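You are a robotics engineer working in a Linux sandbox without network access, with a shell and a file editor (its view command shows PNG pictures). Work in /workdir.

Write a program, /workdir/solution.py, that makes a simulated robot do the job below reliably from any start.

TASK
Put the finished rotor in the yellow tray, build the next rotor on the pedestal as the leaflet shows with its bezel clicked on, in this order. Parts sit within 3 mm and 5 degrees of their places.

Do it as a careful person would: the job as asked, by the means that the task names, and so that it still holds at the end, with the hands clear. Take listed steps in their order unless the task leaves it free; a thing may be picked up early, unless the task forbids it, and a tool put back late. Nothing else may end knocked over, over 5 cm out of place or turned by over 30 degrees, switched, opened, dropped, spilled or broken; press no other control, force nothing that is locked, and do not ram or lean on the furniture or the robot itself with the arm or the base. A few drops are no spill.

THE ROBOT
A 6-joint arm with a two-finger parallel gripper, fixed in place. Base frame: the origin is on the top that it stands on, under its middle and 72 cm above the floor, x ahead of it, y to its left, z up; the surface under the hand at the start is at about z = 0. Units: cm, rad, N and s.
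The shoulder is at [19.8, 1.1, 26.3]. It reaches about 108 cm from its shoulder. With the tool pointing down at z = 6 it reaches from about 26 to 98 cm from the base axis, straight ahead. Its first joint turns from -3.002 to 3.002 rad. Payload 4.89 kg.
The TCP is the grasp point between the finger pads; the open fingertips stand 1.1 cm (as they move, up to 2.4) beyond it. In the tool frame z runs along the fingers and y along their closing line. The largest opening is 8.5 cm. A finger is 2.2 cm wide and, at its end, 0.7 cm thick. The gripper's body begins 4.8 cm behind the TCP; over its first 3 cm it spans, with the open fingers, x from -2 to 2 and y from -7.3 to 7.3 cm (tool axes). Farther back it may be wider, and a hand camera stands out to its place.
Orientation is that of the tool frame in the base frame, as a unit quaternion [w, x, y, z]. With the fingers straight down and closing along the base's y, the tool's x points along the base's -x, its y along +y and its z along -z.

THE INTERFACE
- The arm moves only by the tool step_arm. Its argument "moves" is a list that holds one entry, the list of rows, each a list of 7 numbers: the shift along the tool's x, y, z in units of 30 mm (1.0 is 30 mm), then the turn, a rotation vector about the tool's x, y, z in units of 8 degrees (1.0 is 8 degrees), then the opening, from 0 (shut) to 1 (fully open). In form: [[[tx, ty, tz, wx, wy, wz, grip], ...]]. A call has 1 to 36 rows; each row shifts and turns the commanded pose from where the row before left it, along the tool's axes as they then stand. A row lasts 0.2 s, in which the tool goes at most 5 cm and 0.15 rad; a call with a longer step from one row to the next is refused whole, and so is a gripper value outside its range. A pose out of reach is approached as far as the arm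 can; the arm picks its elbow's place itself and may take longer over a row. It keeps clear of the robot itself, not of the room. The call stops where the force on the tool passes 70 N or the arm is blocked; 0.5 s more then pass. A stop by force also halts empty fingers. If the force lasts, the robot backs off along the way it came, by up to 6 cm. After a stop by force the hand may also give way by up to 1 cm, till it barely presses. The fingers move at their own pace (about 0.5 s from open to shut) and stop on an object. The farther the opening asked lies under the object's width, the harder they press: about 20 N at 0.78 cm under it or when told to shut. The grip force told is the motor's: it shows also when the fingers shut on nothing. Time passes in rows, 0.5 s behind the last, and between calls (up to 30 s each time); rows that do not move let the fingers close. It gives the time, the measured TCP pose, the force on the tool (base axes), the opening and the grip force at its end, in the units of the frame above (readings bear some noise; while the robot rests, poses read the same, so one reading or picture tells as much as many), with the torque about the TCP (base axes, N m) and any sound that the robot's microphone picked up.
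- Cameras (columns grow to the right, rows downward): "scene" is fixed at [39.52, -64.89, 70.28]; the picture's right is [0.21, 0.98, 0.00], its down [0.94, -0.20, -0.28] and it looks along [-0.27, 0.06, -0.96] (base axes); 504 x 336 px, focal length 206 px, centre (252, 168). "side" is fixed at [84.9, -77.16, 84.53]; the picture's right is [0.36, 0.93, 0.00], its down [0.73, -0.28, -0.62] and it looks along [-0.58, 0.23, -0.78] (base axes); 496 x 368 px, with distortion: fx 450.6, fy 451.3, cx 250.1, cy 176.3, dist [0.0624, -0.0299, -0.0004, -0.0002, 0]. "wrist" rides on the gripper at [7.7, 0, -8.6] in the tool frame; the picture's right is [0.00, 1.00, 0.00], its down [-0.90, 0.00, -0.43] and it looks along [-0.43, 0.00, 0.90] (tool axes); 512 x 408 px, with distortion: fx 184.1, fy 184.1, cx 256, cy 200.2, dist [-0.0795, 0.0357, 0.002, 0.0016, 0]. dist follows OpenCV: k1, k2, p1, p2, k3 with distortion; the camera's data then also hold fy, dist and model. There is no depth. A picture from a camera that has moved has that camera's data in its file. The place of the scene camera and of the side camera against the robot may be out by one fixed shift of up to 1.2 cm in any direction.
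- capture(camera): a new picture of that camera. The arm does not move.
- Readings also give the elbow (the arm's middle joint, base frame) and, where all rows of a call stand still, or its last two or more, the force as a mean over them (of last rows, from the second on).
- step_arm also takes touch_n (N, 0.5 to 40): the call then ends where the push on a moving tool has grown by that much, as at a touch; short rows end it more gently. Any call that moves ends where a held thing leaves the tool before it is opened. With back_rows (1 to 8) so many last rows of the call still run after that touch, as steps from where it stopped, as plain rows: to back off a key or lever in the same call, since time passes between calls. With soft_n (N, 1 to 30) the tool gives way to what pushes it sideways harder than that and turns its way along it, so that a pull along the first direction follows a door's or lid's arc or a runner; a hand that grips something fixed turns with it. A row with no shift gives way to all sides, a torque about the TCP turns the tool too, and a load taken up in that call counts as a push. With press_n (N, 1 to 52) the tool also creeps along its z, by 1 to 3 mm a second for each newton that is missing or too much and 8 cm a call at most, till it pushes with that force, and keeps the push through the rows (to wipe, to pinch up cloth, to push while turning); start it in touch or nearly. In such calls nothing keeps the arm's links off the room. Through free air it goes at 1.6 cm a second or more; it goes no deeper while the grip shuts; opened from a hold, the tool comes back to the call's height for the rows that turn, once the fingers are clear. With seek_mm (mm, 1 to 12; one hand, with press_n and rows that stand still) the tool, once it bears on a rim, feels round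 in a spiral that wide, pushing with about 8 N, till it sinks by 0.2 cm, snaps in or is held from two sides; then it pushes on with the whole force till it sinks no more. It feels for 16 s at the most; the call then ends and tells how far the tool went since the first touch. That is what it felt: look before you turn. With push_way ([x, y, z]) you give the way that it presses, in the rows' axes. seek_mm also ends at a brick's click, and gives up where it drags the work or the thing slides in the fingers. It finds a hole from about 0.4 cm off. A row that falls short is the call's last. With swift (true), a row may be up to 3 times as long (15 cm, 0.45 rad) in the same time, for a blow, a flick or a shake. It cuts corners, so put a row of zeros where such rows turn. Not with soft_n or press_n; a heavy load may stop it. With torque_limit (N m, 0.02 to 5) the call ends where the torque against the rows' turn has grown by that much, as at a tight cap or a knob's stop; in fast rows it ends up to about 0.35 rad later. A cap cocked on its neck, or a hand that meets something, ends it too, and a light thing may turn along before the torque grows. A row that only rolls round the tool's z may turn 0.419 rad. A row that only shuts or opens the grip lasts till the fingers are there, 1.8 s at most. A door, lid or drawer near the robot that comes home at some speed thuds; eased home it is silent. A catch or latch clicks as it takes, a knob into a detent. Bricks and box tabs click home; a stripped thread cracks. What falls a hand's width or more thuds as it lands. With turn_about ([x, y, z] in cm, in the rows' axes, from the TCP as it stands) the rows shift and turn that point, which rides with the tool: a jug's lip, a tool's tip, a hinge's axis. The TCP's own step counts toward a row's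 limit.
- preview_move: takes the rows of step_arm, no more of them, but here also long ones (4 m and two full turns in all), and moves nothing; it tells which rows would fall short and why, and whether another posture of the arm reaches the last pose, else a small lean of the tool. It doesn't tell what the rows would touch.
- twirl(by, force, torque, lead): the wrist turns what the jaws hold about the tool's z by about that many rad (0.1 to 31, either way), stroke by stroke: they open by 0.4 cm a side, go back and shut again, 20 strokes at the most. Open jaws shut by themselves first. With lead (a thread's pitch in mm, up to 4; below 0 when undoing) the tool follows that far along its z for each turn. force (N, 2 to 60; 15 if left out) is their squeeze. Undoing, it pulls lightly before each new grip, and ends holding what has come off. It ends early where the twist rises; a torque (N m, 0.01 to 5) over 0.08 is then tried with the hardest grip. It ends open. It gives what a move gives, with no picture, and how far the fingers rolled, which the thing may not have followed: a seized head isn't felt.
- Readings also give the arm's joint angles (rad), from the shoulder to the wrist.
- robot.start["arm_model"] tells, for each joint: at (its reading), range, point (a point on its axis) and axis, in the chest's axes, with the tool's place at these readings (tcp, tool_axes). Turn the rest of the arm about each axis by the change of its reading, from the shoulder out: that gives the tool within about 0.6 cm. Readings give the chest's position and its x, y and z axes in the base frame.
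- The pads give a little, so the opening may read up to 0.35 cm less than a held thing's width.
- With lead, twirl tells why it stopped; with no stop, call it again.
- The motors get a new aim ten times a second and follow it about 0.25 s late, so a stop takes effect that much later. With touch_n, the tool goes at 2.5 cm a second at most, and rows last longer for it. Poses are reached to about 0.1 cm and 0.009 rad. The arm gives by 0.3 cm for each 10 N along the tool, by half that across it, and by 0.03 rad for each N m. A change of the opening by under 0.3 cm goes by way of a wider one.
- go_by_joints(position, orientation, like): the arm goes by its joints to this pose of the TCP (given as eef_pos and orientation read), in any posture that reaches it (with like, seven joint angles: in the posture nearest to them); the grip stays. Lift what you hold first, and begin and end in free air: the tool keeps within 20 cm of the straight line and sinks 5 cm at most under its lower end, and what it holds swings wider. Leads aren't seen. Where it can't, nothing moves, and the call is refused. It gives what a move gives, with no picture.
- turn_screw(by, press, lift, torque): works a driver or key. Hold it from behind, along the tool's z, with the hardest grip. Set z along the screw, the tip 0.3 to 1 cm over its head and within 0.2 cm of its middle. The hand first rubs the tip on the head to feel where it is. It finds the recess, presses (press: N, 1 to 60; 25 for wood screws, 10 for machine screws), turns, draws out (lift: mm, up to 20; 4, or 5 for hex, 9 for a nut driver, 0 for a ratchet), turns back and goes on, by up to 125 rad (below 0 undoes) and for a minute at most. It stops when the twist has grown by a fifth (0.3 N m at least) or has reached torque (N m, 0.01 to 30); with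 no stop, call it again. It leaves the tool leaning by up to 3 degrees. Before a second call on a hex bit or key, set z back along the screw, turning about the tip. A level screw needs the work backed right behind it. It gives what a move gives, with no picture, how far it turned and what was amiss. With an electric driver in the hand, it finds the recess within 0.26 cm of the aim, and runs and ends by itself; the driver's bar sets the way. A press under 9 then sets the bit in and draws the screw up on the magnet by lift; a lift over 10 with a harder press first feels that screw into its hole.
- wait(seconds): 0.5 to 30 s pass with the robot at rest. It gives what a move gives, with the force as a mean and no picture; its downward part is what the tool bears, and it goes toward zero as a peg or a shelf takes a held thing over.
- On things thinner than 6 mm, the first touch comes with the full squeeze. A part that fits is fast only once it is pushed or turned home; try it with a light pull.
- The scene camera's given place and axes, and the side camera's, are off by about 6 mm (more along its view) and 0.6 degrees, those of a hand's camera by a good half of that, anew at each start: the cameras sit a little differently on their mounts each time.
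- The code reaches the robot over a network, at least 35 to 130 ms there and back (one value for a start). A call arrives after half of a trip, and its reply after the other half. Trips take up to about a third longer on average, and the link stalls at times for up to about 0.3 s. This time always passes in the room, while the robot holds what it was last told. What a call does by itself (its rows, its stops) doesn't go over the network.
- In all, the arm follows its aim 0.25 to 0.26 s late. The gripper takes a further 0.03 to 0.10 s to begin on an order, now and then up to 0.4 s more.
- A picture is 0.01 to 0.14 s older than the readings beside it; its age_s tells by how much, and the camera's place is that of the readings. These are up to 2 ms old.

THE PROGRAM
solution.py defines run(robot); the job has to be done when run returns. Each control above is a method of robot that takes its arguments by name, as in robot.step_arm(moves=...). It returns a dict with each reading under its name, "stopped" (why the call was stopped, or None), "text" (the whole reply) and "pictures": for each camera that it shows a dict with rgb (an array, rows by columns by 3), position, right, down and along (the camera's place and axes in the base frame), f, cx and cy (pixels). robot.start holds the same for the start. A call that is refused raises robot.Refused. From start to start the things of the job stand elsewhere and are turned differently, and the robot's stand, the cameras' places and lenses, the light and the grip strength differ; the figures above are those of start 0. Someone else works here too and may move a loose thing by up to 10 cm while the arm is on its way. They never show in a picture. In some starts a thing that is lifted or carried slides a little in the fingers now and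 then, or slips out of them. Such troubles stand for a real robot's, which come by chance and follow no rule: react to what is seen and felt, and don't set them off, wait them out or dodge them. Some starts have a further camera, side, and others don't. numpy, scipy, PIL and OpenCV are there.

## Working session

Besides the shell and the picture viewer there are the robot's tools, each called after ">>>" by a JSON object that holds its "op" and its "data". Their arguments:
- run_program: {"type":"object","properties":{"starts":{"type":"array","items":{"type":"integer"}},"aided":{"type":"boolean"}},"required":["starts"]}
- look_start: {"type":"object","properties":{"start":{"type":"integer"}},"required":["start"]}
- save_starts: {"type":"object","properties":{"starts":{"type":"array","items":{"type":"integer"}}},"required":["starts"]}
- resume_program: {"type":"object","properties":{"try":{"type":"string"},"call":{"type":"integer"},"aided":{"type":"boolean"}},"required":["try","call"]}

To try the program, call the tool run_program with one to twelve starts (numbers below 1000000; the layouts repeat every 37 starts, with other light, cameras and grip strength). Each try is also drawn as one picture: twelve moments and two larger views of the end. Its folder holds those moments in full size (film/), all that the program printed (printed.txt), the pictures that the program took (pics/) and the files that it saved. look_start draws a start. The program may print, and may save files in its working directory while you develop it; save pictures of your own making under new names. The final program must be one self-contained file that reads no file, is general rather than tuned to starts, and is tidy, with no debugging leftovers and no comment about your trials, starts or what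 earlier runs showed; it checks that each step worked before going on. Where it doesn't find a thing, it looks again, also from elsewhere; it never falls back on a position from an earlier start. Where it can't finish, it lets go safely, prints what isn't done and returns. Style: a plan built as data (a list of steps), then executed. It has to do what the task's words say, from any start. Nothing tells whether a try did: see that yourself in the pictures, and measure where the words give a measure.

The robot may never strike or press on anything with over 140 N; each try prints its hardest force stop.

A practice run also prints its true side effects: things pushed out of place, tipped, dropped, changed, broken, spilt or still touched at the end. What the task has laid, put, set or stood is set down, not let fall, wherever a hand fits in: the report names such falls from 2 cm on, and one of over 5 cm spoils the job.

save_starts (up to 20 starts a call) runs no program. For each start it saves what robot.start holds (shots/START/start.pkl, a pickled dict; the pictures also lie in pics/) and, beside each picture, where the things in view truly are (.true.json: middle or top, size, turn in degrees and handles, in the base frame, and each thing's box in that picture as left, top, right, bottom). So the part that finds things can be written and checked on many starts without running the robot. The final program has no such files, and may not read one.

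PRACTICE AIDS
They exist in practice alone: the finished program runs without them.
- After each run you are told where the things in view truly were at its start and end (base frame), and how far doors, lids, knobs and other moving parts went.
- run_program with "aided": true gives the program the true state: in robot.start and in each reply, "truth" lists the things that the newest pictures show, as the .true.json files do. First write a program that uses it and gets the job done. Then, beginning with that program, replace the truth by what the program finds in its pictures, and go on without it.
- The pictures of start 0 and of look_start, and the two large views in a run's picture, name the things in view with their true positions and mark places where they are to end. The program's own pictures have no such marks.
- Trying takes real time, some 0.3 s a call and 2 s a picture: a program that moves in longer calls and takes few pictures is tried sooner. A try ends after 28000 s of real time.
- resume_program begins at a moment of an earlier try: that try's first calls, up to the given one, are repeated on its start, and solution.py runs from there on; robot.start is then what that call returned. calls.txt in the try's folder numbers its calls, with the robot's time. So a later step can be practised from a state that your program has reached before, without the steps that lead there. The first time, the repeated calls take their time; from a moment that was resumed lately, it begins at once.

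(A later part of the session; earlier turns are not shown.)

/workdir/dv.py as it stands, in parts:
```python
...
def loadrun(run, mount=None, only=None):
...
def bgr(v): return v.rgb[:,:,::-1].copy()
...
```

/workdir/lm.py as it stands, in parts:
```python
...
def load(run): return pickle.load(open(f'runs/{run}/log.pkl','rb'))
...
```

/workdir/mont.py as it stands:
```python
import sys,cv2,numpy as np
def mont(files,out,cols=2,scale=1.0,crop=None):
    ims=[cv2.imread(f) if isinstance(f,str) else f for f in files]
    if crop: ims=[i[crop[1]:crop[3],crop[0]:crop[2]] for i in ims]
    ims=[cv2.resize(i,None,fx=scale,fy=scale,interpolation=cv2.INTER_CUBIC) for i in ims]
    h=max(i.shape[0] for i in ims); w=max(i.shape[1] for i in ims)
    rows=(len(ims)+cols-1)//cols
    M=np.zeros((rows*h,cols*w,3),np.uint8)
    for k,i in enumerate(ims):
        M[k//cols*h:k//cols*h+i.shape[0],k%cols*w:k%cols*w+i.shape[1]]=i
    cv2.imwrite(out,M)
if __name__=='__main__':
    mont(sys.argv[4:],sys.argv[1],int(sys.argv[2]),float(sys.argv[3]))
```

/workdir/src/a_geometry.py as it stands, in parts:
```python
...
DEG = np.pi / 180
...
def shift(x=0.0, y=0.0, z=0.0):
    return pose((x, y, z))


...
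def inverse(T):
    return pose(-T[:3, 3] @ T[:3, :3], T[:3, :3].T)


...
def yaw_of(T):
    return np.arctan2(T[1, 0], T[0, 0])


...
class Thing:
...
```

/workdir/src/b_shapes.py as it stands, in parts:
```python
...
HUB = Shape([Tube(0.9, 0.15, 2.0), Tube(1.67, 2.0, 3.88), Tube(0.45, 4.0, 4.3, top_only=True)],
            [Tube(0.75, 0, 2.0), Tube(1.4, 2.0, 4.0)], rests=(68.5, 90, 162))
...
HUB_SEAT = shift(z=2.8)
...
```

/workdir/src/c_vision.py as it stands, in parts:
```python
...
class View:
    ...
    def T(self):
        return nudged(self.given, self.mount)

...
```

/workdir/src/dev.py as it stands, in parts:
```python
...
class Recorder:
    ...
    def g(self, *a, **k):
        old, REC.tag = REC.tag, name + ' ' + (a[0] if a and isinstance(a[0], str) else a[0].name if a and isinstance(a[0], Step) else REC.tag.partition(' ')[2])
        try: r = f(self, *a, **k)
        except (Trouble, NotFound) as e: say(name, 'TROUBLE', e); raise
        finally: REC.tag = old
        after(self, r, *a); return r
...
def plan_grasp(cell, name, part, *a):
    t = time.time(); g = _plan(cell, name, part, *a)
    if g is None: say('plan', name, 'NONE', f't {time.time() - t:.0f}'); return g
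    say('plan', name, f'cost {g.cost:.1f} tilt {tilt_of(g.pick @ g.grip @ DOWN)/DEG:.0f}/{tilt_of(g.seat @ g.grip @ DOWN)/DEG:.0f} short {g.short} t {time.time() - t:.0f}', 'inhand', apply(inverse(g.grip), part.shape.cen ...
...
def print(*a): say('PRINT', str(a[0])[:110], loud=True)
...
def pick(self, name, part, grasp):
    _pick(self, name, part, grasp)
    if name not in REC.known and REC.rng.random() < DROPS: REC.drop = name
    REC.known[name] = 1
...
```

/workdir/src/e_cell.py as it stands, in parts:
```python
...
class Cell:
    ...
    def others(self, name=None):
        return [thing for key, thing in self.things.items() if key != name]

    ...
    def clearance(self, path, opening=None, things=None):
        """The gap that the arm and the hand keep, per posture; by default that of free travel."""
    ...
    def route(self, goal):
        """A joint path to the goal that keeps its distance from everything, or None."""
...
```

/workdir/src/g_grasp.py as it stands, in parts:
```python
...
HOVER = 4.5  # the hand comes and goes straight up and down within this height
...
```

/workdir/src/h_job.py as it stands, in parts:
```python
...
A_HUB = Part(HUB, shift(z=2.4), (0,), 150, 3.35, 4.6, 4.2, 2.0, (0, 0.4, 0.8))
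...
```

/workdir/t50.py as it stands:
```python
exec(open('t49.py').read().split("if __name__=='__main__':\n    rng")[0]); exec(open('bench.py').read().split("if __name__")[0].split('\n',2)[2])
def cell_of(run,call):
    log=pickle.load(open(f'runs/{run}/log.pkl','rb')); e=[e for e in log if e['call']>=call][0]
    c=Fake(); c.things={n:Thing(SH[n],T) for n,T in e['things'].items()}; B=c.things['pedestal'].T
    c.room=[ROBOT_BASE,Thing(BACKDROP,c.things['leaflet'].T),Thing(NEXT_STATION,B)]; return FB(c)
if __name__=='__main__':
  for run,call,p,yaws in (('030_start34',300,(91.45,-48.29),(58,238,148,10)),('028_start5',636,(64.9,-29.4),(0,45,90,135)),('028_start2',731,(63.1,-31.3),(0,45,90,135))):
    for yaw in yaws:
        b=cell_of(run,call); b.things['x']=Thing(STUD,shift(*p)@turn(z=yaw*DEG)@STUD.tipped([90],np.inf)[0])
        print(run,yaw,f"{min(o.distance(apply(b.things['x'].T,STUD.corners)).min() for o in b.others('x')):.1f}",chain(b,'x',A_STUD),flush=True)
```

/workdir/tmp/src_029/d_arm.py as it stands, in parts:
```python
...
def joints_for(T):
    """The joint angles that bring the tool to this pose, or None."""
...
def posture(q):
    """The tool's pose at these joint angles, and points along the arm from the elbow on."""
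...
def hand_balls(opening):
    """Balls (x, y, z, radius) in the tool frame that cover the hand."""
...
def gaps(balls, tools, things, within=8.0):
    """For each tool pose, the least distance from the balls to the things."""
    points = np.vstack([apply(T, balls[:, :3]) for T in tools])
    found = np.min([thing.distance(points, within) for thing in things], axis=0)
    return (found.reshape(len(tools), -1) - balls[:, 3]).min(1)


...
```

>>> {"op": "run_program", "data": {"starts": [2,3,4,10,15,16,26,32], "aided": true}}

```text
start 2: the program ran to its end; ended at 1483 s after 692 calls; force stops 0; side effects: none; picture: runs/031_start2/film.png
truly, at the start (base frame, cm): finished rotor middle [54.0, -26.8, 9.5], turned -180.0 degrees; yellow tray top [73.0, -25.8, 0.4], turned 180.0 degrees; aluminium sleeve middle [36.9, -18.8, 2.1], turned -78.0 degrees; moulded carrier middle [30.1, -36.4, 2.4], turned -143.0 degrees; drive stud middle [45.2, -37.4, 1.5], turned -64.0 degrees; drive stud middle [88.6, -22.5, 1.5], turned -48.0 degrees; drive stud middle [56.0, -33.3, 1.5], turned 100.0 degrees; steel hub middle [65.1, -44.5, 2.2], turned -74.0 degrees; tabbed bezel middle [90.7, -45.9, 1.4], turned 19.0 degrees; leaflet middle [56.7, -58.5, 13.3], turned -180.0 degrees; filter bowl middle [12.0, -37.8, 4.7], turned 180.0 degrees
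truly, at the end (base frame, cm): finished rotor middle [72.9, -25.9, 4.3], turned 150.0 degrees; yellow tray top [73.0, -25.8, 0.4], turned 180.0 degrees; aluminium sleeve middle [54.0, -26.8, 7.7], turned -10.0 degrees; moulded carrier middle [54.0, -26.8, 8.7], turned -59.0 degrees; drive stud middle [51.5, -25.4, 9.1], turned -38.0 degrees; drive stud middle [56.4, -25.3, 9.1], turned 18.0 degrees; drive stud middle [54.0, -29.7, 9.1], turned 103.0 degrees; steel hub middle [53.9, -26.8, 11.3], turned -29.0 degrees; tabbed bezel middle [54.0, -26.8, 11.0], turned 60.0 degrees; yellow tray middle [73.0, -25.8, 1.0], turned 180.0 degrees; leaflet middle [56.7, -58.5, 13.3], turned -180.0 degrees
[314] PRINT third stud: the fingers did not get hold of it
[498] PRINT third stud: the fingers did not get hold of it
[692] end 1483.0 pics 237 real 1846 cpu 313 MB 410

start 3: the program ran to its end; ended at 592 s after 383 calls; force stops 0; side effects: none; picture: runs/031_start3/film.png
truly, at the start (base frame, cm): finished rotor middle [64.0, -26.8, 9.5], turned -180.0 degrees; yellow tray top [78.8, -24.3, 0.4], turned 3.0 degrees; aluminium sleeve middle [39.7, -15.9, 2.1], turned -142.0 degrees; moulded carrier middle [41.2, -38.5, 2.4], turned -8.0 degrees; drive stud middle [59.9, -38.7, 1.5], turned -159.0 degrees; drive stud middle [68.9, -11.7, 1.5], turned 98.0 degrees; drive stud middle [75.2, -35.4, 1.5], turned 80.0 degrees; steel hub middle [96.1, -39.5, 2.2], turned -147.0 degrees; tabbed bezel middle [97.2, -16.5, 1.4], turned -5.0 degrees
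truly, at the end (base frame, cm): finished rotor middle [78.8, -24.7, 4.3], turned 154.0 degrees; yellow tray top [78.8, -24.3, 0.4], turned 3.0 degrees; aluminium sleeve middle [64.0, -26.7, 7.7], turned -64.0 degrees; moulded carrier middle [64.0, -26.7, 8.7], turned 62.0 degrees; drive stud middle [61.4, -25.3, 9.1], turned -143.0 degrees; drive stud middle [66.4, -25.2, 9.1], turned 160.0 degrees; drive stud middle [64.0, -29.6, 9.1], turned 35.0 degrees; steel hub middle [64.0, -26.7, 11.3], turned -164.0 degrees; tabbed bezel middle [64.0, -26.7, 11.0], turned 60.0 degrees; yellow tray middle [78.8, -24.3, 1.0], turned 3.0 degrees; leaflet middle [75.4, -58.0, 13.3], turned 178.0 degrees
[383] end 591.6 pics 89 real 777 cpu 49 MB 334

start 4: the program ran to its end; ended at 604 s after 341 calls; force stops 0; side effects: none; picture: runs/031_start4/film.png
truly, at the start (base frame, cm): finished rotor middle [54.0, -26.8, 9.5], turned 180.0 degrees; yellow tray top [69.5, -23.9, 0.4], turned -98.0 degrees; aluminium sleeve middle [47.8, -9.7, 2.1], turned 139.0 degrees; moulded carrier middle [38.5, -29.2, 2.4], turned -130.0 degrees; drive stud middle [49.8, -41.4, 1.5], turned 8.0 degrees; drive stud middle [92.7, -17.2, 1.5], turned 118.0 degrees; drive stud middle [82.8, -24.2, 1.5], turned 41.0 degrees; steel hub middle [85.0, -49.8, 2.2], turned -15.0 degrees; tabbed bezel middle [87.3, -37.4, 1.4], turned -97.0 degrees; filter bowl middle [12.0, -37.8, 4.7], turned 180.0 degrees; leaflet middle [-5.0, -58.2, 13.3], turned 180.0 degrees; baffle nut middle [12.0, -24.8, 0.8], turned 180.0 degrees; leaflet middle [58.1, -56.6, 13.3], turned 176.0 degrees
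truly, at the end (base frame, cm): finished rotor middle [69.4, -24.2, 4.3], turned -127.0 degrees; yellow tray top [69.5, -23.9, 0.4], turned -98.0 degrees; aluminium sleeve middle [54.0, -26.8, 7.7], turned 112.0 degrees; moulded carrier middle [54.1, -26.8, 8.7], turned -60.0 degrees; drive stud middle [54.1, -29.7, 9.1], turned -22.0 degrees; drive stud middle [56.5, -25.3, 9.1], turned 153.0 degrees; drive stud middle [51.6, -25.3, 9.1], turned 44.0 degrees; steel hub middle [54.1, -26.8, 11.3], turned -4.0 degrees; tabbed bezel middle [54.1, -26.8, 11.0], turned 180.0 degrees; yellow tray middle [69.5, -23.9, 1.0], turned -98.0 degrees; leaflet middle [58.1, -56.6, 13.3], turned 176.0 degrees
[341] end 603.6 pics 89 real 720 cpu 47 MB 337

start 10: the program ran to its end; ended at 1160 s after 750 calls; force stops 0; side effects: none; picture: runs/031_start10/film.png
truly, at the start (base frame, cm): finished rotor middle [60.7, 29.8, 9.5], turned -135.0 degrees; yellow tray top [73.4, 44.0, 0.4], turned -135.0 degrees; aluminium sleeve middle [38.8, 23.3, 2.1], turned -16.0 degrees; moulded carrier middle [54.1, 14.1, 2.4], turned 20.0 degrees; drive stud middle [78.4, 55.6, 1.5], turned -154.0 degrees; drive stud middle [81.7, 60.9, 1.5], turned 124.0 degrees; drive stud middle [70.6, 27.3, 1.5], turned -27.0 degrees; steel hub middle [64.1, 37.0, 2.2], turned -141.0 degrees; tabbed bezel middle [96.8, 43.9, 1.4], turned 141.0 degrees; filter bowl middle [38.7, -7.6, 4.7], turned -135.0 degrees; leaflet middle [41.1, -34.1, 13.3], turned -135.0 degrees; baffle nut middle [29.6, 1.5, 0.8], turned -135.0 degrees; clogged element middle [17.5, -30.3, 2.0], turned -135.0 degrees
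truly, at the end (base frame, cm): finished rotor middle [73.6, 43.7, 4.3], turned -165.0 degrees; yellow tray top [73.4, 44.0, 0.4], turned -135.0 degrees; aluminium sleeve middle [60.2, 28.7, 8.0], turned -22.0 degrees; moulded carrier middle [60.2, 28.6, 9.0], turned -19.0 degrees; drive stud middle [62.1, 26.3, 9.2], turned 51.0 degrees; drive stud middle [61.1, 31.2, 9.7], turned 130.0 degrees; drive stud middle [57.3, 27.9, 9.2], turned -30.0 degrees; steel hub middle [63.6, 36.8, 2.2], turned -146.0 degrees; tabbed bezel middle [96.8, 43.9, 1.4], turned 141.0 degrees; yellow tray middle [73.4, 44.0, 1.0], turned -135.0 degrees; leaflet middle [85.3, 13.8, 13.3], turned -136.0 degrees
[356] PRINT hub: it does not go in
[431] PRINT hub: it does not go in
[503] PRINT hub: it does not go in
[575] PRINT hub: it does not go in
[647] PRINT hub: it does not go in
[721] PRINT hub: it does not go in
EXC ^^^^^^^^^^^^^^^^^^^^^^^^^^^^^^^^^^^^^^^^^^
  File "solution.py", line 1589, in call
    if s.calls >= CAP: raise RuntimeError('cap')
                       ^^^^^^^^^^^^^^^^^^^^^^^^^
RuntimeError: cap

[750] end 1159.6 pics 139 real 1402 cpu 74 MB 339

start 15: the program ran to its end; ended at 661 s after 320 calls; force stops 0; side effects: none; picture: runs/031_start15/film.png
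truly, at the start (base frame, cm): finished rotor middle [22.8, -53.6, 9.5], turned 135.0 degrees; yellow tray top [36.9, -66.3, 0.4], turned 135.0 degrees; aluminium sleeve middle [25.7, -35.6, 2.1], turned 156.0 degrees; moulded carrier middle [0.7, -44.1, 2.4], turned -136.0 degrees; drive stud middle [54.9, -65.4, 1.5], turned 88.0 degrees; drive stud middle [28.4, -60.1, 1.5], turned -142.0 degrees; drive stud middle [39.8, -53.8, 1.5], turned 99.0 degrees; steel hub middle [34.3, -44.1, 2.2], turned 139.0 degrees; tabbed bezel middle [36.0, -92.9, 1.4], turned 113.0 degrees; leaflet middle [7.2, -76.3, 13.3], turned 133.0 degrees; yellow tray middle [36.9, -66.3, 1.0], turned 135.0 degrees
truly, at the end (base frame, cm): finished rotor middle [22.8, -53.6, 9.5], turned 135.0 degrees; yellow tray top [36.9, -66.3, 0.4], turned 135.0 degrees; aluminium sleeve middle [25.7, -35.6, 2.1], turned 156.0 degrees; moulded carrier middle [0.7, -44.1, 2.4], turned -136.0 degrees; drive stud middle [54.9, -65.4, 1.5], turned 88.0 degrees; drive stud middle [28.4, -60.1, 1.5], turned -142.0 degrees; drive stud middle [39.8, -53.8, 1.5], turned 99.0 degrees; steel hub middle [34.3, -44.1, 2.2], turned 139.0 degrees; tabbed bezel middle [36.0, -92.9, 1.4], turned 113.0 degrees; leaflet middle [7.2, -76.3, 13.3], turned 133.0 degrees; filter bowl middle [-14.7, -31.7, 4.7], turned 135.0 degrees; baffle nut middle [-5.5, -22.5, 0.8], turned 135.0 degrees
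[31] PRINT bench: there is no place to look from
[63] PRINT bench: there is no place to look from
[95] PRINT bench: there is no place to look from
[127] PRINT bench: there is no place to look from
[159] PRINT bench: there is no place to look from
[191] PRINT bench: there is no place to look from
[223] PRINT bench: there is no place to look from
[255] PRINT bench: there is no place to look from
[287] PRINT bench: there is no place to look from
[319] PRINT bench: there is no place to look from
[320] PRINT Stopped: no success with the bench. Not done: finished rotor, sleeve, carrier, first stud, second stud, third 
[320] end 660.6 pics 150 real 902 cpu 131 MB 254

start 16: the program ran to its end; ended at 816 s after 440 calls; force stops 0; side effects: none; picture: runs/031_start16/film.png
truly, at the start (base frame, cm): finished rotor middle [59.0, -26.8, 9.5], turned -180.0 degrees; yellow tray top [77.7, -20.8, 0.4], turned 4.0 degrees; aluminium sleeve middle [52.4, -15.4, 2.1], turned -162.0 degrees; moulded carrier middle [34.2, -39.0, 2.4], turned -35.0 degrees; drive stud middle [85.1, -9.8, 1.5], turned 52.0 degrees; drive stud middle [64.5, -19.5, 1.5], turned -173.0 degrees; drive stud middle [65.2, -35.7, 1.5], turned 69.0 degrees; steel hub middle [65.0, -14.5, 2.2], turned 73.0 degrees; tabbed bezel middle [102.6, -28.5, 1.4], turned 37.0 degrees; filter bowl middle [17.0, -37.8, 4.7], turned 180.0 degrees; baffle nut middle [17.0, -24.8, 0.8], turned 180.0 degrees
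truly, at the end (base frame, cm): finished rotor middle [77.6, -21.1, 4.3], turned 158.0 degrees; yellow tray top [77.7, -20.8, 0.4], turned 4.0 degrees; aluminium sleeve middle [59.0, -26.8, 7.7], turned -172.0 degrees; moulded carrier middle [59.0, -26.7, 8.7], turned -63.0 degrees; drive stud middle [56.6, -25.2, 9.1], turned 37.0 degrees; drive stud middle [61.6, -25.4, 9.1], turned -164.0 degrees; drive stud middle [58.9, -29.6, 9.1], turned 23.0 degrees; steel hub middle [59.0, -26.8, 11.3], turned 107.0 degrees; tabbed bezel middle [59.0, -26.7, 11.0], turned 178.0 degrees; yellow tray middle [77.7, -20.8, 1.0], turned 4.0 degrees; leaflet middle [73.6, -55.9, 13.3], turned 173.0 degrees
[32] PRINT bench: there is no place to look from
[342]    ! step_arm stopped in row 8: the held thing left the tool; the commanded pose is    [58.71, -26.71, 19.49] [-0.4, -0.1, -1.4] 0.0
[345] PRINT hub: the move was stopped in row 8: the held thing left the tool; the commanded pose is now the measured one
[440] end 815.9 pics 118 real 1020 cpu 98 MB 340

start 26: the program ran to its end; ended at 784 s after 465 calls; force stops 0; side effects: none; picture: runs/031_start26/film.png
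truly, at the start (base frame, cm): finished rotor middle [22.8, -53.6, 9.5], turned 135.0 degrees; yellow tray top [39.5, -63.6, 0.4], turned -134.0 degrees; aluminium sleeve middle [34.4, -42.3, 2.1], turned 125.0 degrees; moulded carrier middle [11.5, -58.9, 2.4], turned 3.0 degrees; drive stud middle [31.8, -78.0, 1.5], turned 166.0 degrees; drive stud middle [31.1, -71.9, 1.5], turned 175.0 degrees; drive stud middle [26.0, -61.4, 1.5], turned 29.0 degrees; steel hub middle [27.3, -86.4, 1.7], turned 143.0 degrees; tabbed bezel middle [50.7, -81.1, 1.4], turned -76.0 degrees; yellow tray middle [39.5, -63.6, 1.0], turned -134.0 degrees
truly, at the end (base frame, cm): finished rotor middle [39.3, -63.7, 4.3], turned -165.0 degrees; yellow tray top [39.5, -63.6, 0.4], turned -134.0 degrees; aluminium sleeve middle [22.7, -53.6, 7.7], turned 111.0 degrees; moulded carrier middle [22.7, -53.6, 8.7], turned 13.0 degrees; drive stud middle [22.0, -50.8, 9.1], turned -110.0 degrees; drive stud middle [25.5, -54.5, 9.1], turned -123.0 degrees; drive stud middle [20.6, -55.6, 9.1], turned -13.0 degrees; steel hub middle [22.7, -53.6, 11.3], turned -56.0 degrees; tabbed bezel middle [22.7, -53.6, 11.0], turned 15.0 degrees; leaflet middle [0.5, -76.2, 13.3], turned 135.0 degrees; yellow tray middle [39.5, -63.6, 1.0], turned -134.0 degrees
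[264] PRINT third stud: it is no longer where it was
[465] end 784.3 pics 124 real 969 cpu 70 MB 343

start 32: the program ran to its end; ended at 584 s after 343 calls; force stops 0; side effects: none; picture: runs/031_start32/film.png
truly, at the start (base frame, cm): finished rotor middle [64.0, -26.8, 9.5], turned -180.0 degrees; yellow tray top [84.0, -20.2, 0.4], turned 0.0 degrees; aluminium sleeve middle [36.0, -16.7, 2.1], turned 89.0 degrees; moulded carrier middle [37.0, -37.1, 2.4], turned 108.0 degrees; drive stud middle [100.4, -11.1, 1.5], turned 8.0 degrees; drive stud middle [62.3, -14.4, 1.5], turned -45.0 degrees; drive stud middle [63.4, -41.2, 1.5], turned -126.0 degrees; steel hub middle [65.2, -19.1, 2.2], turned 166.0 degrees; tabbed bezel middle [102.1, -38.3, 1.4], turned 63.0 degrees; filter bowl middle [22.0, -37.8, 4.7], turned 180.0 degrees; leaflet middle [5.0, -58.2, 13.3], turned 180.0 degrees
truly, at the end (base frame, cm): finished rotor middle [84.0, -20.2, 4.3], turned 150.0 degrees; yellow tray top [84.0, -20.2, 0.4], turned 0.0 degrees; aluminium sleeve middle [64.0, -26.8, 7.7], turned 177.0 degrees; moulded carrier middle [64.1, -26.7, 8.7], turned 180.0 degrees; drive stud middle [61.6, -25.2, 9.1], turned 116.0 degrees; drive stud middle [66.6, -25.3, 9.1], turned 18.0 degrees; drive stud middle [64.1, -29.6, 9.1], turned -170.0 degrees; steel hub middle [64.1, -26.7, 11.3], turned -135.0 degrees; tabbed bezel middle [64.1, -26.7, 11.0], turned 61.0 degrees; yellow tray middle [84.0, -20.2, 1.0], turned 0.0 degrees; leaflet middle [70.8, -57.9, 13.3], turned 177.0 degrees
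[343] end 584.0 pics 89 real 724 cpu 48 MB 344
```

```bash
cd /workdir; sed -E 's/ +/ /g' runs/031_start10/dev.txt | grep -av "rec4" | awk -F'[][]' '$2+0>=150 && $2+0<=360' | cut -c1-175 | head -70; echo; head -5 runs/031_start15/dev.txt; head -4 runs/031_start16/dev.txt | cut -c1-250
```

```text
[150] there sleeve [0.35 0.35 0.78] at [38.78 23.27 2.1 ] err [-0.02 -0.03 0. ] tilt 0.0/0 dyaw 0.0
[161] load C 0.34 o0.41 at [60.45 29.95 11.5 ] err [ 0.05 -0.05 0.1 ] tilt 0.5/1 dyaw 0.0 inhand [-0.02 -4.8 2.4 ]
[167] ! step_arm stopped in row 7: the force on the tool changed by as much as was aske [59.39, 34.5, 10.16] [0.7, 0.3, 0.0] 0.41
[167] inserted [ 0.02 -0.03 0.86] [-0.04 0.03 0.06] 0
[177] SEAT sleeve 0.52 off [-0.05 -0.01 -0. ] tilt 0.0 yaw 0.3 at [60.64 29.86 7.7 ] err [ 0.04 -0.04 -0. ] tilt 0.0/0 dyaw 0.0
[177] plan carrier cost 0.0 tilt 0/0 short 0 t 0 inhand [0. 0. 3.42] to [60.68 29.84 6.3 ] 0
[180] there carrier [0.44 0.44 0.86] at [54.14 14.11 2.41] err [0.04 0.01 0.01] tilt 0.0/0 dyaw -0.6
[191] load C 0.29 o3.02 at [60.84 29.73 15.32] err [0.04 0.03 0.02] tilt 0.4/0 dyaw -0.2 inhand [-0.01 0. 3.42]
[200] ! step_arm stopped in row 26: the force on the tool changed by as much as was ask [60.65, 29.82, 12.12] [0.1, 0.0, -1.2] 3.02
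[200] inserted [-0.02 -0.03 3.61] [-0.02 -0.02 -0.01] 0
[210] SEAT carrier 0.58 off [-0.04 -0.02 -0.02] tilt 0.0 yaw 120.1 at [60.64 29.85 8.69] err [ 0.04 0.05 -0.01] tilt 0.0/0 dyaw 0.0
[210] plan first stud cost 2.7 tilt 20/20 short 0.8 t 1 inhand [-0.51 0. 2.97] to [61.38 32.62 7.58] 0
[214] there first stud [0.3 0.3 1. ] at [81.74 60.87 1.5 ] err [ 0.04 -0.03 0. ] tilt 0.0/0 dyaw 0.0
[225] load C 0.00 o1.44 at [61.31 32.81 13.78] err [-9.29 5.51 12.28] tilt 0.4/0 dyaw 0.0 inhand [-0.5 0. 2.96]
[231] inserted [-0. -0. 1.87] [ 0.03 -0.02 0.71] 0
[241] SEAT first stud 0.53 off [0.05 0.03 0.1 ] tilt 0.0 yaw 0.1 at [61.45 32.61 9.18] err [-0.05 0.01 0.08] tilt 0.0/0 dyaw 0.0
[241] plan second stud cost 2.1 tilt 10/10 short 0.8 t 2 inhand [-0.46 0. 3.3 ] to [57.92 29.06 7.58] 0
[244] there second stud [0.16 0.24 1. ] at [70.61 27.35 1.5 ] err [0.01 0.05 0. ] tilt 0.0/0 dyaw 0.0
[256] load C 0.00 o1.41 at [58.14 29.14 13.79] err [-3.36 -3.46 4.69] tilt 0.3/0 dyaw 0.0 inhand [-0.38 0. 3.34]
[260] inserted [-0. -0.03 1.78] [-0.01 0. 0.84] 0
[270] SEAT second stud 0.49 off [ 0.01 -0.02 0.12] tilt 0.0 yaw -0.0 at [57.91 29.09 9.2 ] err [ 0.01 -0.01 0.1 ] tilt 0.0/0 dyaw 0.0
[270] plan third stud cost 2.3 tilt 10/10 short 0.8 t 3 inhand [-0.46 0. 3.3 ] to [62.72 27.75 7.58] 0
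[274] there third stud [0.3 0.3 1. ] at [78.41 55.59 1.5 ] err [ 0.01 -0.01 0. ] tilt 0.0/0 dyaw 0.0
[281] load C 0.00 o1.36 at [62.89 27.79 13.73] err [ 4.99 -1.31 4.63] tilt 0.3/0 dyaw 0.0 inhand [-0.47 0. 3.2 ]
[291] inserted [0. 0.07 1.91] [-0.01 0.02 0.74] 0
[301] SEAT third stud 0.52 off [ 0. -0.03 0.12] tilt 0.0 yaw -0.0 at [62.65 27.82 9.19] err [-0.05 0.02 0.09] tilt 0.0/0 dyaw 0.0
[301] plan hub cost 0.0 tilt 0/0 short 0 t 0 inhand [0. 0. 2.56] to [60.66 29.89 9.08] 0
[304] there hub [0.33 0.33 0.28] at [64.07 37.01 2.15] err [-0.03 0.01 -0.05] tilt 0.0/0 dyaw 0.0
[311] load C 0.00 o3.36 at [60.64 29.74 16.2 ] err [-3.46 -7.26 14. ] tilt 0.3/0 dyaw 0.0 inhand [-0.04 0. 2.57]
[314] ! step_arm stopped in row 6: the force on the tool changed by as much as was aske [60.64, 29.86, 16.28] [0.2, -0.3, -1.0] 3.36
[315] ! step_arm stopped in row 2: the force on the tool changed by as much as was aske [60.64, 29.87, 16.26] [-0.9, -0.6, 0.9] 3.36
[316] ! step_arm stopped in row 4: the force on the tool changed by as much as was aske [60.63, 29.87, 16.26] [0.3, 0.2, -0.5] 3.36
[317] load B 0.00 o3.36 at [60.71 29.9 15.19] err [-3.39 -7.1 12.99] tilt 0.6/0 dyaw 0.0 inhand [-0.04 0. 2.57]
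[319] ! step_arm stopped in row 6: the force on the tool changed by as much as was aske [60.53, 29.83, 16.28] [-0.6, 0.2, -2.1] 3.36
[320] ! step_arm stopped in row 2: the force on the tool changed by as much as was aske [60.53, 29.84, 16.26] [-0.5, -0.2, 1.1] 3.36
[321] ! step_arm stopped in row 4: the force on the tool changed by as much as was aske [60.57, 29.79, 16.26] [-0.1, -0.9, -0.8] 3.36
[322] load B 0.00 o3.36 at [60.66 29.98 15.32] err [-3.44 -7.02 13.12] tilt 0.1/0 dyaw 0.0 inhand [-0.04 0. 2.57]
[324] ! step_arm stopped in row 5: the force on the tool changed by as much as was aske [60.82, 29.83, 16.28] [0.8, 0.4, -1.0] 3.36
[325] ! step_arm stopped in row 2: the force on the tool changed by as much as was aske [60.87, 29.88, 16.27] [1.6, -0.1, -0.8] 3.36
[326] ! step_arm stopped in row 3: the force on the tool changed by as much as was aske [60.86, 29.88, 16.27] [0.2, -0.3, -0.3] 3.36
[327] load B 0.00 o3.36 at [60.94 29.81 15.19] err [-3.16 -7.19 12.99] tilt 0.1/0 dyaw 0.0 inhand [-0.04 0. 2.57]
[330] ! step_arm stopped in row 6: the force on the tool changed by as much as was aske [60.4, 30.0, 16.25] [0.2, 0.1, 0.0] 3.36
[331] ! step_arm stopped in row 3: the force on the tool changed by as much as was aske [60.39, 30.0, 16.25] [0.2, -0.1, -0.5] 3.36
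[332] ! step_arm stopped in row 3: the force on the tool changed by as much as was aske [60.33, 30.06, 16.24] [0.0, -0.5, 0.4] 3.36
[333] load B 0.00 o3.36 at [60.42 29.75 15.24] err [-3.68 -7.25 13.04] tilt 0.2/0 dyaw 0.0 inhand [-0.04 0. 2.57]
[336] ! step_arm stopped in row 6: the force on the tool changed by as much as was aske [60.6, 30.12, 16.25] [0.3, 0.7, -1.2] 3.36
[337] ! step_arm stopped in row 2: the force on the tool changed by as much as was aske [60.59, 30.13, 16.25] [0.2, -0.1, -1.5] 3.36
[338] ! step_arm stopped in row 3: the force on the tool changed by as much as was aske [60.58, 30.14, 16.25] [-1.3, -0.5, 0.1] 3.36
[339] load B 0.00 o3.36 at [60.69 30.14 15.24] err [-3.41 -6.86 13.04] tilt 0.3/0 dyaw 0.0 inhand [-0.04 0. 2.57]
[341] ! step_arm stopped in row 6: the force on the tool changed by as much as was aske [60.7, 29.73, 16.25] [0.6, -0.2, -1.5] 3.36
[342] ! step_arm stopped in row 3: the force on the tool changed by as much as was aske [60.7, 29.73, 16.25] [-0.1, 0.1, -1.5] 3.36
[343] ! step_arm stopped in row 3: the force on the tool changed by as much as was aske [60.62, 29.7, 16.26] [-0.5, 0.1, 1.0] 3.36
[344] insert TROUBLE it does not go in
[353] ! step_arm stopped in row 20: the force on the tool changed by as much as was ask [64.07, 36.99, 4.75] [-0.1, 0.4, -1.0] 3.36
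[356] PRINT hub: it does not go in

[24] station at [ 22.78 -53.6    9.5 ] err [-0.02  0.    0.  ] tilt 0.0/0 dyaw 0.1 mount [-0.34  0.27  0.42 -0.17  1.1   0.88] rack [14.13 14.97] leaf [17.67  5.3 ] tray [-1.01 18.94]
[31] find TROUBLE there is no place to look from
[31] PRINT bench: there is no place to look from
[56] station at [ 22.77 -53.59   9.5 ] err [-0.03  0.01 -0.  ] tilt 0.0/0 dyaw -0.1 mount [-0.31  0.27  0.44 -0.1   0.95  1.15] rack [14.16 14.96] leaf [17.67  5.39] tray [-0.85 18.78]
[63] find TROUBLE there is no place to look from
[25] station at [ 59.01 -26.8    9.5 ] err [0.01 0.   0.  ] tilt 0.0/0 dyaw 0.1 mount [ 0.09 -0.05  0.36  0.3   0.12  0.09] rack [14.13 14.99] leaf [19.65 15.69] tray [-5.63 18.67]
[32] find TROUBLE there is no place to look from
[32] PRINT bench: there is no place to look from
[57] station at [ 59.   -26.79   9.5 ] err [ 0.    0.01 -0.  ] tilt 0.0/0 dyaw -0.0 mount [ 0.06 -0.06  0.37  0.24  0.23  0.2 ] rack [14.12 15.  ] leaf [19.64 15.66] tray [-5.65 18.66]
```

```bash
cd /workdir && sed -E 's/ +/ /g' runs/031_start2/dev.txt | grep -av "rec4 0.0\|rec4 0.1[0-4]\|rec4 -0" | awk -F'[][]' '$2+0>=300 && $2+0<=640' | cut -c1-150 | sed -E 's/ dyaw.*//' | head -50
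```

```text
[304] SEAT second stud 0.55 off [ 0.05 -0.07 0.16] tilt 0.0 yaw -0.0 at [ 51.42 -25.42 9.19] err [ 0.02 -0.02 0.09] tilt 0.0/0
[304] plan third stud cost 2.4 tilt 0/0 short 0.8 t 3 inhand [0.3 0. 3.56] to [ 53.98 -29.77 7.53] 0
[307] there third stud [0. 0. 0.] at [ 56.03 -33.29 1.5 ] err [0.03 0.01 0. ] tilt 0.0/0
[314] PRINT third stud: the fingers did not get hold of it
[332] rec4 0.24 t 7 at [ 55.99 -33.31 1.6 ] err [-0.01 -0.01 0.1 ] tilt 0.0/0
[340] rec8 0.38 t 10 at [ 56.01 -33.31 1.56] err [ 0.01 -0.01 0.06] tilt 0.0/0
[420] rec4 0.25 t 7 at [ 56.15 -33.34 1.62] err [ 0.15 -0.04 0.12] tilt 6.4/0
[420] rec8 0.38 t 10 at [ 56.01 -33.3 1.56] err [ 0.01 -0. 0.06] tilt 0.0/0
[476] rec4 0.32 t 39 at [ 52.81 -26.53 11.28] err [ 1.41 -1.13 2.18] tilt 76.5/0
[484] rec8 0.26 t 12 at [ 52.66 -25.5 10.9 ] err [ 1.26 -0.1 1.8 ] tilt 90.0/0
[484] find third stud at [ 56.01 -33.31 1.56] err [ 0.01 -0.01 0.06] tilt 0.0/0
[484] plan third stud cost 2.4 tilt 0/0 short 0.8 t 3 inhand [0.3 0. 3.56] to [ 53.98 -29.77 7.53] 0
[487] there third stud [0. 0. 0.] at [ 56.01 -33.31 1.56] err [ 0.01 -0.01 0.06] tilt 0.0/0
[498] PRINT third stud: the fingers did not get hold of it
[516] rec4 0.71 t 2 at [ 60.95 -37.09 0.68] err [-0.15 0.11 -0.02] tilt 90.0/90
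[524] rec8 0.93 t 3 at [ 60.95 -37.11 0.68] err [-0.15 0.09 -0.02] tilt 90.0/90
[524] find third stud at [ 60.95 -37.11 0.68] err [-0.15 0.09 -0.02] tilt 90.0/90
[524] plan third stud cost 20.2 tilt 0/0 short 0 t 7 inhand [-1.2 0. 1.96] to [57.51 -7. 0.68] 90
[528] there third stud [0.39 0.39 1. ] at [ 60.95 -37.11 0.68] err [-0.15 0.09 -0.02] tilt 90.0/90
[537] load C 0.00 o1.39 at [56.07 -6.95 3.75] err [-0.33 18.45 -5.35] tilt 90.3/0
[542] ! step_arm stopped in row 5: the force on the tool changed by as much as was aske [54.88, -6.57, 2.61] [0.0, 0.0, 0.0] 1.39
[542] inserted [ 0.01 -0.01 0.43] [0.01 0.07 0. ] 0
[562] rec4 0.71 t 1 at [56.08 -6.79 0.68] err [-0.02 0.11 -0.02] tilt 90.0/90
[570] rec8 0.98 t 2 at [56.09 -6.81 0.68] err [-0.01 0.09 -0.02] tilt 90.0/90
[570] find third stud at [56.09 -6.81 0.68] err [-0.01 0.09 -0.02] tilt 90.0/90
[570] plan third stud cost 6.4 tilt 30/60 short 0 t 1 inhand [0.08 0. 2.57] to [56.02 -6.8 0. ] 0
[573] there third stud [0.13 0.13 1. ] at [56.09 -6.81 0.68] err [-0.01 0.09 -0.02] tilt 90.0/90
[582] load C 0.00 o1.41 at [55.99 -6.84 4.72] err [-0.11 0.06 4.02] tilt 0.2/90
[586] ! step_arm stopped in row 5: the force on the tool changed by as much as was aske [57.98, -7.91, 2.71] [-0.6, 0.2, 0.3] 1.41
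[586] inserted [-0.02 0.02 0.44] [0.01 0.02 0.04] 0
[606] rec4 1.32 t 1 at [56.02 -6.87 1.5 ] err [0.02 0.03 0. ] tilt 0.0/0
[606] find third stud at [56.02 -6.87 1.5 ] err [0.02 0.03 0. ] tilt 0.0/0
[606] plan third stud cost 2.2 tilt 0/0 short 0.8 t 2 inhand [0. 0. 3.31] to [ 53.98 -29.77 7.53] 0
[609] there third stud [0.24 0.24 1. ] at [56.02 -6.87 1.5 ] err [0.02 0.03 0. ] tilt 0.0/0
[620] load C 0.00 o1.42 at [ 54.01 -29.8 13.69] err [-2.39 -4.4 4.59] tilt 0.6/0
[629] inserted [-0.04 -0.02 1.8 ] [0. 0. 0.87] 0
[639] SEAT third stud 0.55 off [ 0.04 -0.03 0.17] tilt 0.0 yaw -0.0 at [ 53.99 -29.76 9.19] err [-0.01 0.04 0.09] tilt 0.0/0
[639] plan hub cost 0.5 tilt 0/0 short 0 t 0 inhand [0.3 0. 2.56] to [ 53.99 -26.85 9.03] 0
```

```bash
cd /workdir && grep -a "SEAT\|find \|load C\|PRINT\|plan" runs/031_start10/dev.txt | sed -E 's/ +/ /g; s/ dyaw.*//' | awk -F'[][]' '$2+0>=356' | cut -c1-130; cat > t51.py <<'EOF'
exec(open('dv.py').read())
V=loadrun(sys.argv[1],None,only=lambda e:e['call'] in map(int,sys.argv[2].split(',')))
mont([(255*(bgr(v)/255.)**0.8).astype(np.uint8) for v in V],'tmp/a.png',int(sys.argv[3]),float(sys.argv[4]),eval(sys.argv[5]) if len(sys.argv)>5 else None)
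print([(v.call,v.tag) for v in V])
EOF
python3 - <<'EOF'
import pickle
log=pickle.load(open('/workdir/runs/031_start10/log.pkl','rb')); print([(e['call'],e['tag'][:7]) for e in log if 290<e['call']<400])
for e in log:
    if e['call']>295:
        c=[t for t in e['truth'] if 'carrier' in t['name']]; h=[t for t in e['truth'] if 'hub' in t['name']]
        print(e['call'],c and (c[0]['centre'],c[0]['tilt']),h and (h[0]['centre'],h[0]['tilt']),end='; ') if e['call']<400 or e['call']>700 else 0
EOF
```

```text
[356] PRINT hub: it does not go in
[374] find hub at [64.15 37.08 2.15] err [-0.05 -0.02 -0.05] tilt 0.0/0
[374] plan hub cost 0.0 tilt 0/0 short 0 t 0 inhand [0. 0. 2.56] to [60.66 29.89 9.08] 0
[384] load C 0.00 o3.36 at [60.7 30.03 16.11] err [-3.5 -7.07 13.91] tilt 0.2/0
[431] PRINT hub: it does not go in
[449] find hub at [64.09 36.95 2.15] err [-0.01 -0.05 -0.05] tilt 0.0/0
[449] plan hub cost 0.0 tilt 0/0 short 0 t 0 inhand [0. 0. 2.56] to [60.66 29.89 9.08] 0
[462] load C 0.00 o3.38 at [60.6 29.93 16.28] err [-3.5 -7.07 14.08] tilt 0.2/0
[503] PRINT hub: it does not go in
[521] find hub at [63.81 36.75 2.15] err [ 0.01 -0.05 -0.05] tilt 0.0/0
[521] plan hub cost 0.0 tilt 0/0 short 0 t 0 inhand [0. 0. 2.56] to [60.66 29.89 9.08] 0
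[534] load C 0.00 o3.38 at [60.6 29.83 16.17] err [-3.2 -6.97 13.97] tilt 0.2/0
[575] PRINT hub: it does not go in
[593] find hub at [63.72 36.68 2.15] err [ 0.02 -0.02 -0.05] tilt 0.0/0
[593] plan hub cost 0.0 tilt 0/0 short 0 t 0 inhand [0. 0. 2.56] to [60.66 29.89 9.08] 0
[607] load C 0.00 o3.39 at [60.59 29.93 16.22] err [-3.11 -6.77 14.02] tilt 0.3/0
[647] PRINT hub: it does not go in
[665] find hub at [63.65 36.77 2.15] err [-0.05 -0.03 -0.05] tilt 0.0/0
[665] plan hub cost 0.0 tilt 0/0 short 0 t 0 inhand [0. 0. 2.56] to [60.66 29.89 9.08] 0
[677] load C 0.00 o3.4 at [60.68 29.71 16.12] err [-3.02 -7.09 13.92] tilt 0.2/0
[721] PRINT hub: it does not go in
[739] find hub at [63.63 36.84 2.15] err [ 0.03 0.04 -0.05] tilt 0.0/0
[739] plan hub cost 0.0 tilt 0/0 short 0 t 0 inhand [0. 0. 2.56] to [60.66 29.89 9.08] 0
[(297, 'inspect'), (299, 'inspect'), (301, 'inspect'), (304, 'still_t'), (360, 'find hu'), (362, 'find hu'), (364, 'find hu'), (366, 'find hu'), (368, 'find hu'), (370, 'find hu'), (372, 'find hu'), (374, 'find hu'), (377, 'still_t')]
297 ([60.7, 29.9, 8.7], 0) ([64.1, 37.0, 2.2], 0); 299 ([60.7, 29.9, 8.7], 0) ([64.1, 37.0, 2.2], 0); 301 ([60.7, 29.9, 8.7], 0) ([64.1, 37.0, 2.2], 0); 304 ([60.7, 29.9, 8.7], 0) ([64.1, 37.0, 2.2], 0); 360 ([60.2, 29.0, 9.0], 6) ([64.2, 37.1, 2.2], 0); 362 ([60.2, 29.0, 9.0], 6) ([64.2, 37.1, 2.2], 0); 364 ([60.2, 29.0, 9.0], 6) ([64.2, 37.1, 2.2], 0); 366 ([60.2, 29.0, 9.0], 6) ([64.2, 37.1, 2.2], 0); 368 ([60.2, 29.0, 9.0], 6) ([64.2, 37.1, 2.2], 0); 370 ([60.2, 29.0, 9.0], 6) ([64.2, 37.1, 2.2], 0); 372 ([60.2, 29.0, 9.0], 6) ([64.2, 37.1, 2.2], 0); 374 ([60.2, 29.0, 9.0], 6) ([64.2, 37.1, 2.2], 0); 377 ([60.2, 29.0, 9.0], 6) ([64.2, 37.1, 2.2], 0); 725 ([60.2, 28.6, 9.0], 7) ([63.6, 36.8, 2.2], 0); 727 ([60.2, 28.6, 9.0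], 7) ([63.6, 36.8, 2.2], 0); 729 ([60.2, 28.6, 9.0], 7) ([63.6, 36.8, 2.2], 0); 731 ([60.2, 28.6, 9.0], 7) ([63.6, 36.8, 2.2], 0); 733 ([60.2, 28.6, 9.0], 7) ([63.6, 36.8, 2.2], 0); 735 ([60.2, 28.6, 9.0], 7) ([63.6, 36.8, 2.2], 0); 737 ([60.2, 28.6, 9.0], 7) ([63.6, 36.8, 2.2], 0); 739 ([60.2, 28.6, 9.0], 7) ([63.6, 36.8, 2.2], 0); 742 ([60.2, 28.6, 9.0], 7) ([63.6, 36.8, 2.2], 0); 
```

```bash
cd /workdir && sed -n '300,316p' runs/031_start10/calls.txt | tr '\n' ';'; cat > t52.py <<'EOF'
exec(open('t50.py').read().split("if __name__=='__main__':\n  for")[0])
b=cell_of('031_start10',304); g=plan_grasp(b,'hub',A_HUB,[b.things['carrier'].T@HUB_SEAT]); tool=g.pick@g.grip
print('\n',tool.round(2)); oth=b.others('hub')
balls=hand_balls(4.6); print([(round(z,1),gaps(balls,[shift(z=z)@tool],oth)[0].round(2)) for z in (0,1,2,3,4.5)])
class A: pass
a=A(); a.q=joints_for(shift(z=HOVER)@tool); a.opening=3.35; a.load=Thing(HUB,inverse(g.grip)); b.arm=a; del b.things['hub']
goal=shift(z=5)@g.seat@g.grip; path=b.route(joints_for(goal))
for q,c in zip([a.q]+path,b.clearance([a.q]+path)): T=posture(q)[0]; print(T[:3,3].round(1),round(yaw_of(T)/DEG),c.round(2))
EOF
python3 t52.py
```

```text
300 512.9 s step_arm;301 513.0 s capture;302 514.4 s step_arm;303 519.4 s step_arm;304 519.5 s capture;305 520.2 s step_arm;306 522.8 s step_arm;307 523.5 s step_arm;308 525.0 s step_arm;309 526.2 s step_arm;310 527.3 s step_arm;311 529.6 s step_arm;312 530.5 s step_arm;313 531.3 s step_arm;314 533.1 s step_arm;315 534.0 s step_arm;316 535.4 s step_arm;
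 [[-0.71 -0.71  0.   64.07]
 [-0.71  0.71  0.   37.01]
 [ 0.    0.   -1.    4.71]
 [ 0.    0.    0.    1.  ]]
[(0, np.float64(0.72)), (1, np.float64(1.0)), (2, np.float64(0.99)), (3, np.float64(0.99)), (4.5, np.float64(1.38))]
[64.1 37.   9.2] -135 -0.3
[64.1 37.  12. ] -135 1.26
[63.6 35.6 13.7] -141 0.51
[63.  34.1 15.4] -147 0.39
[62.3 32.7 17. ] -153 1.56
[61.5 31.3 18.6] -159 2.75
[60.7 29.9 20. ] -165 4.0
[60.7 29.9 18.8] -165 2.99
```

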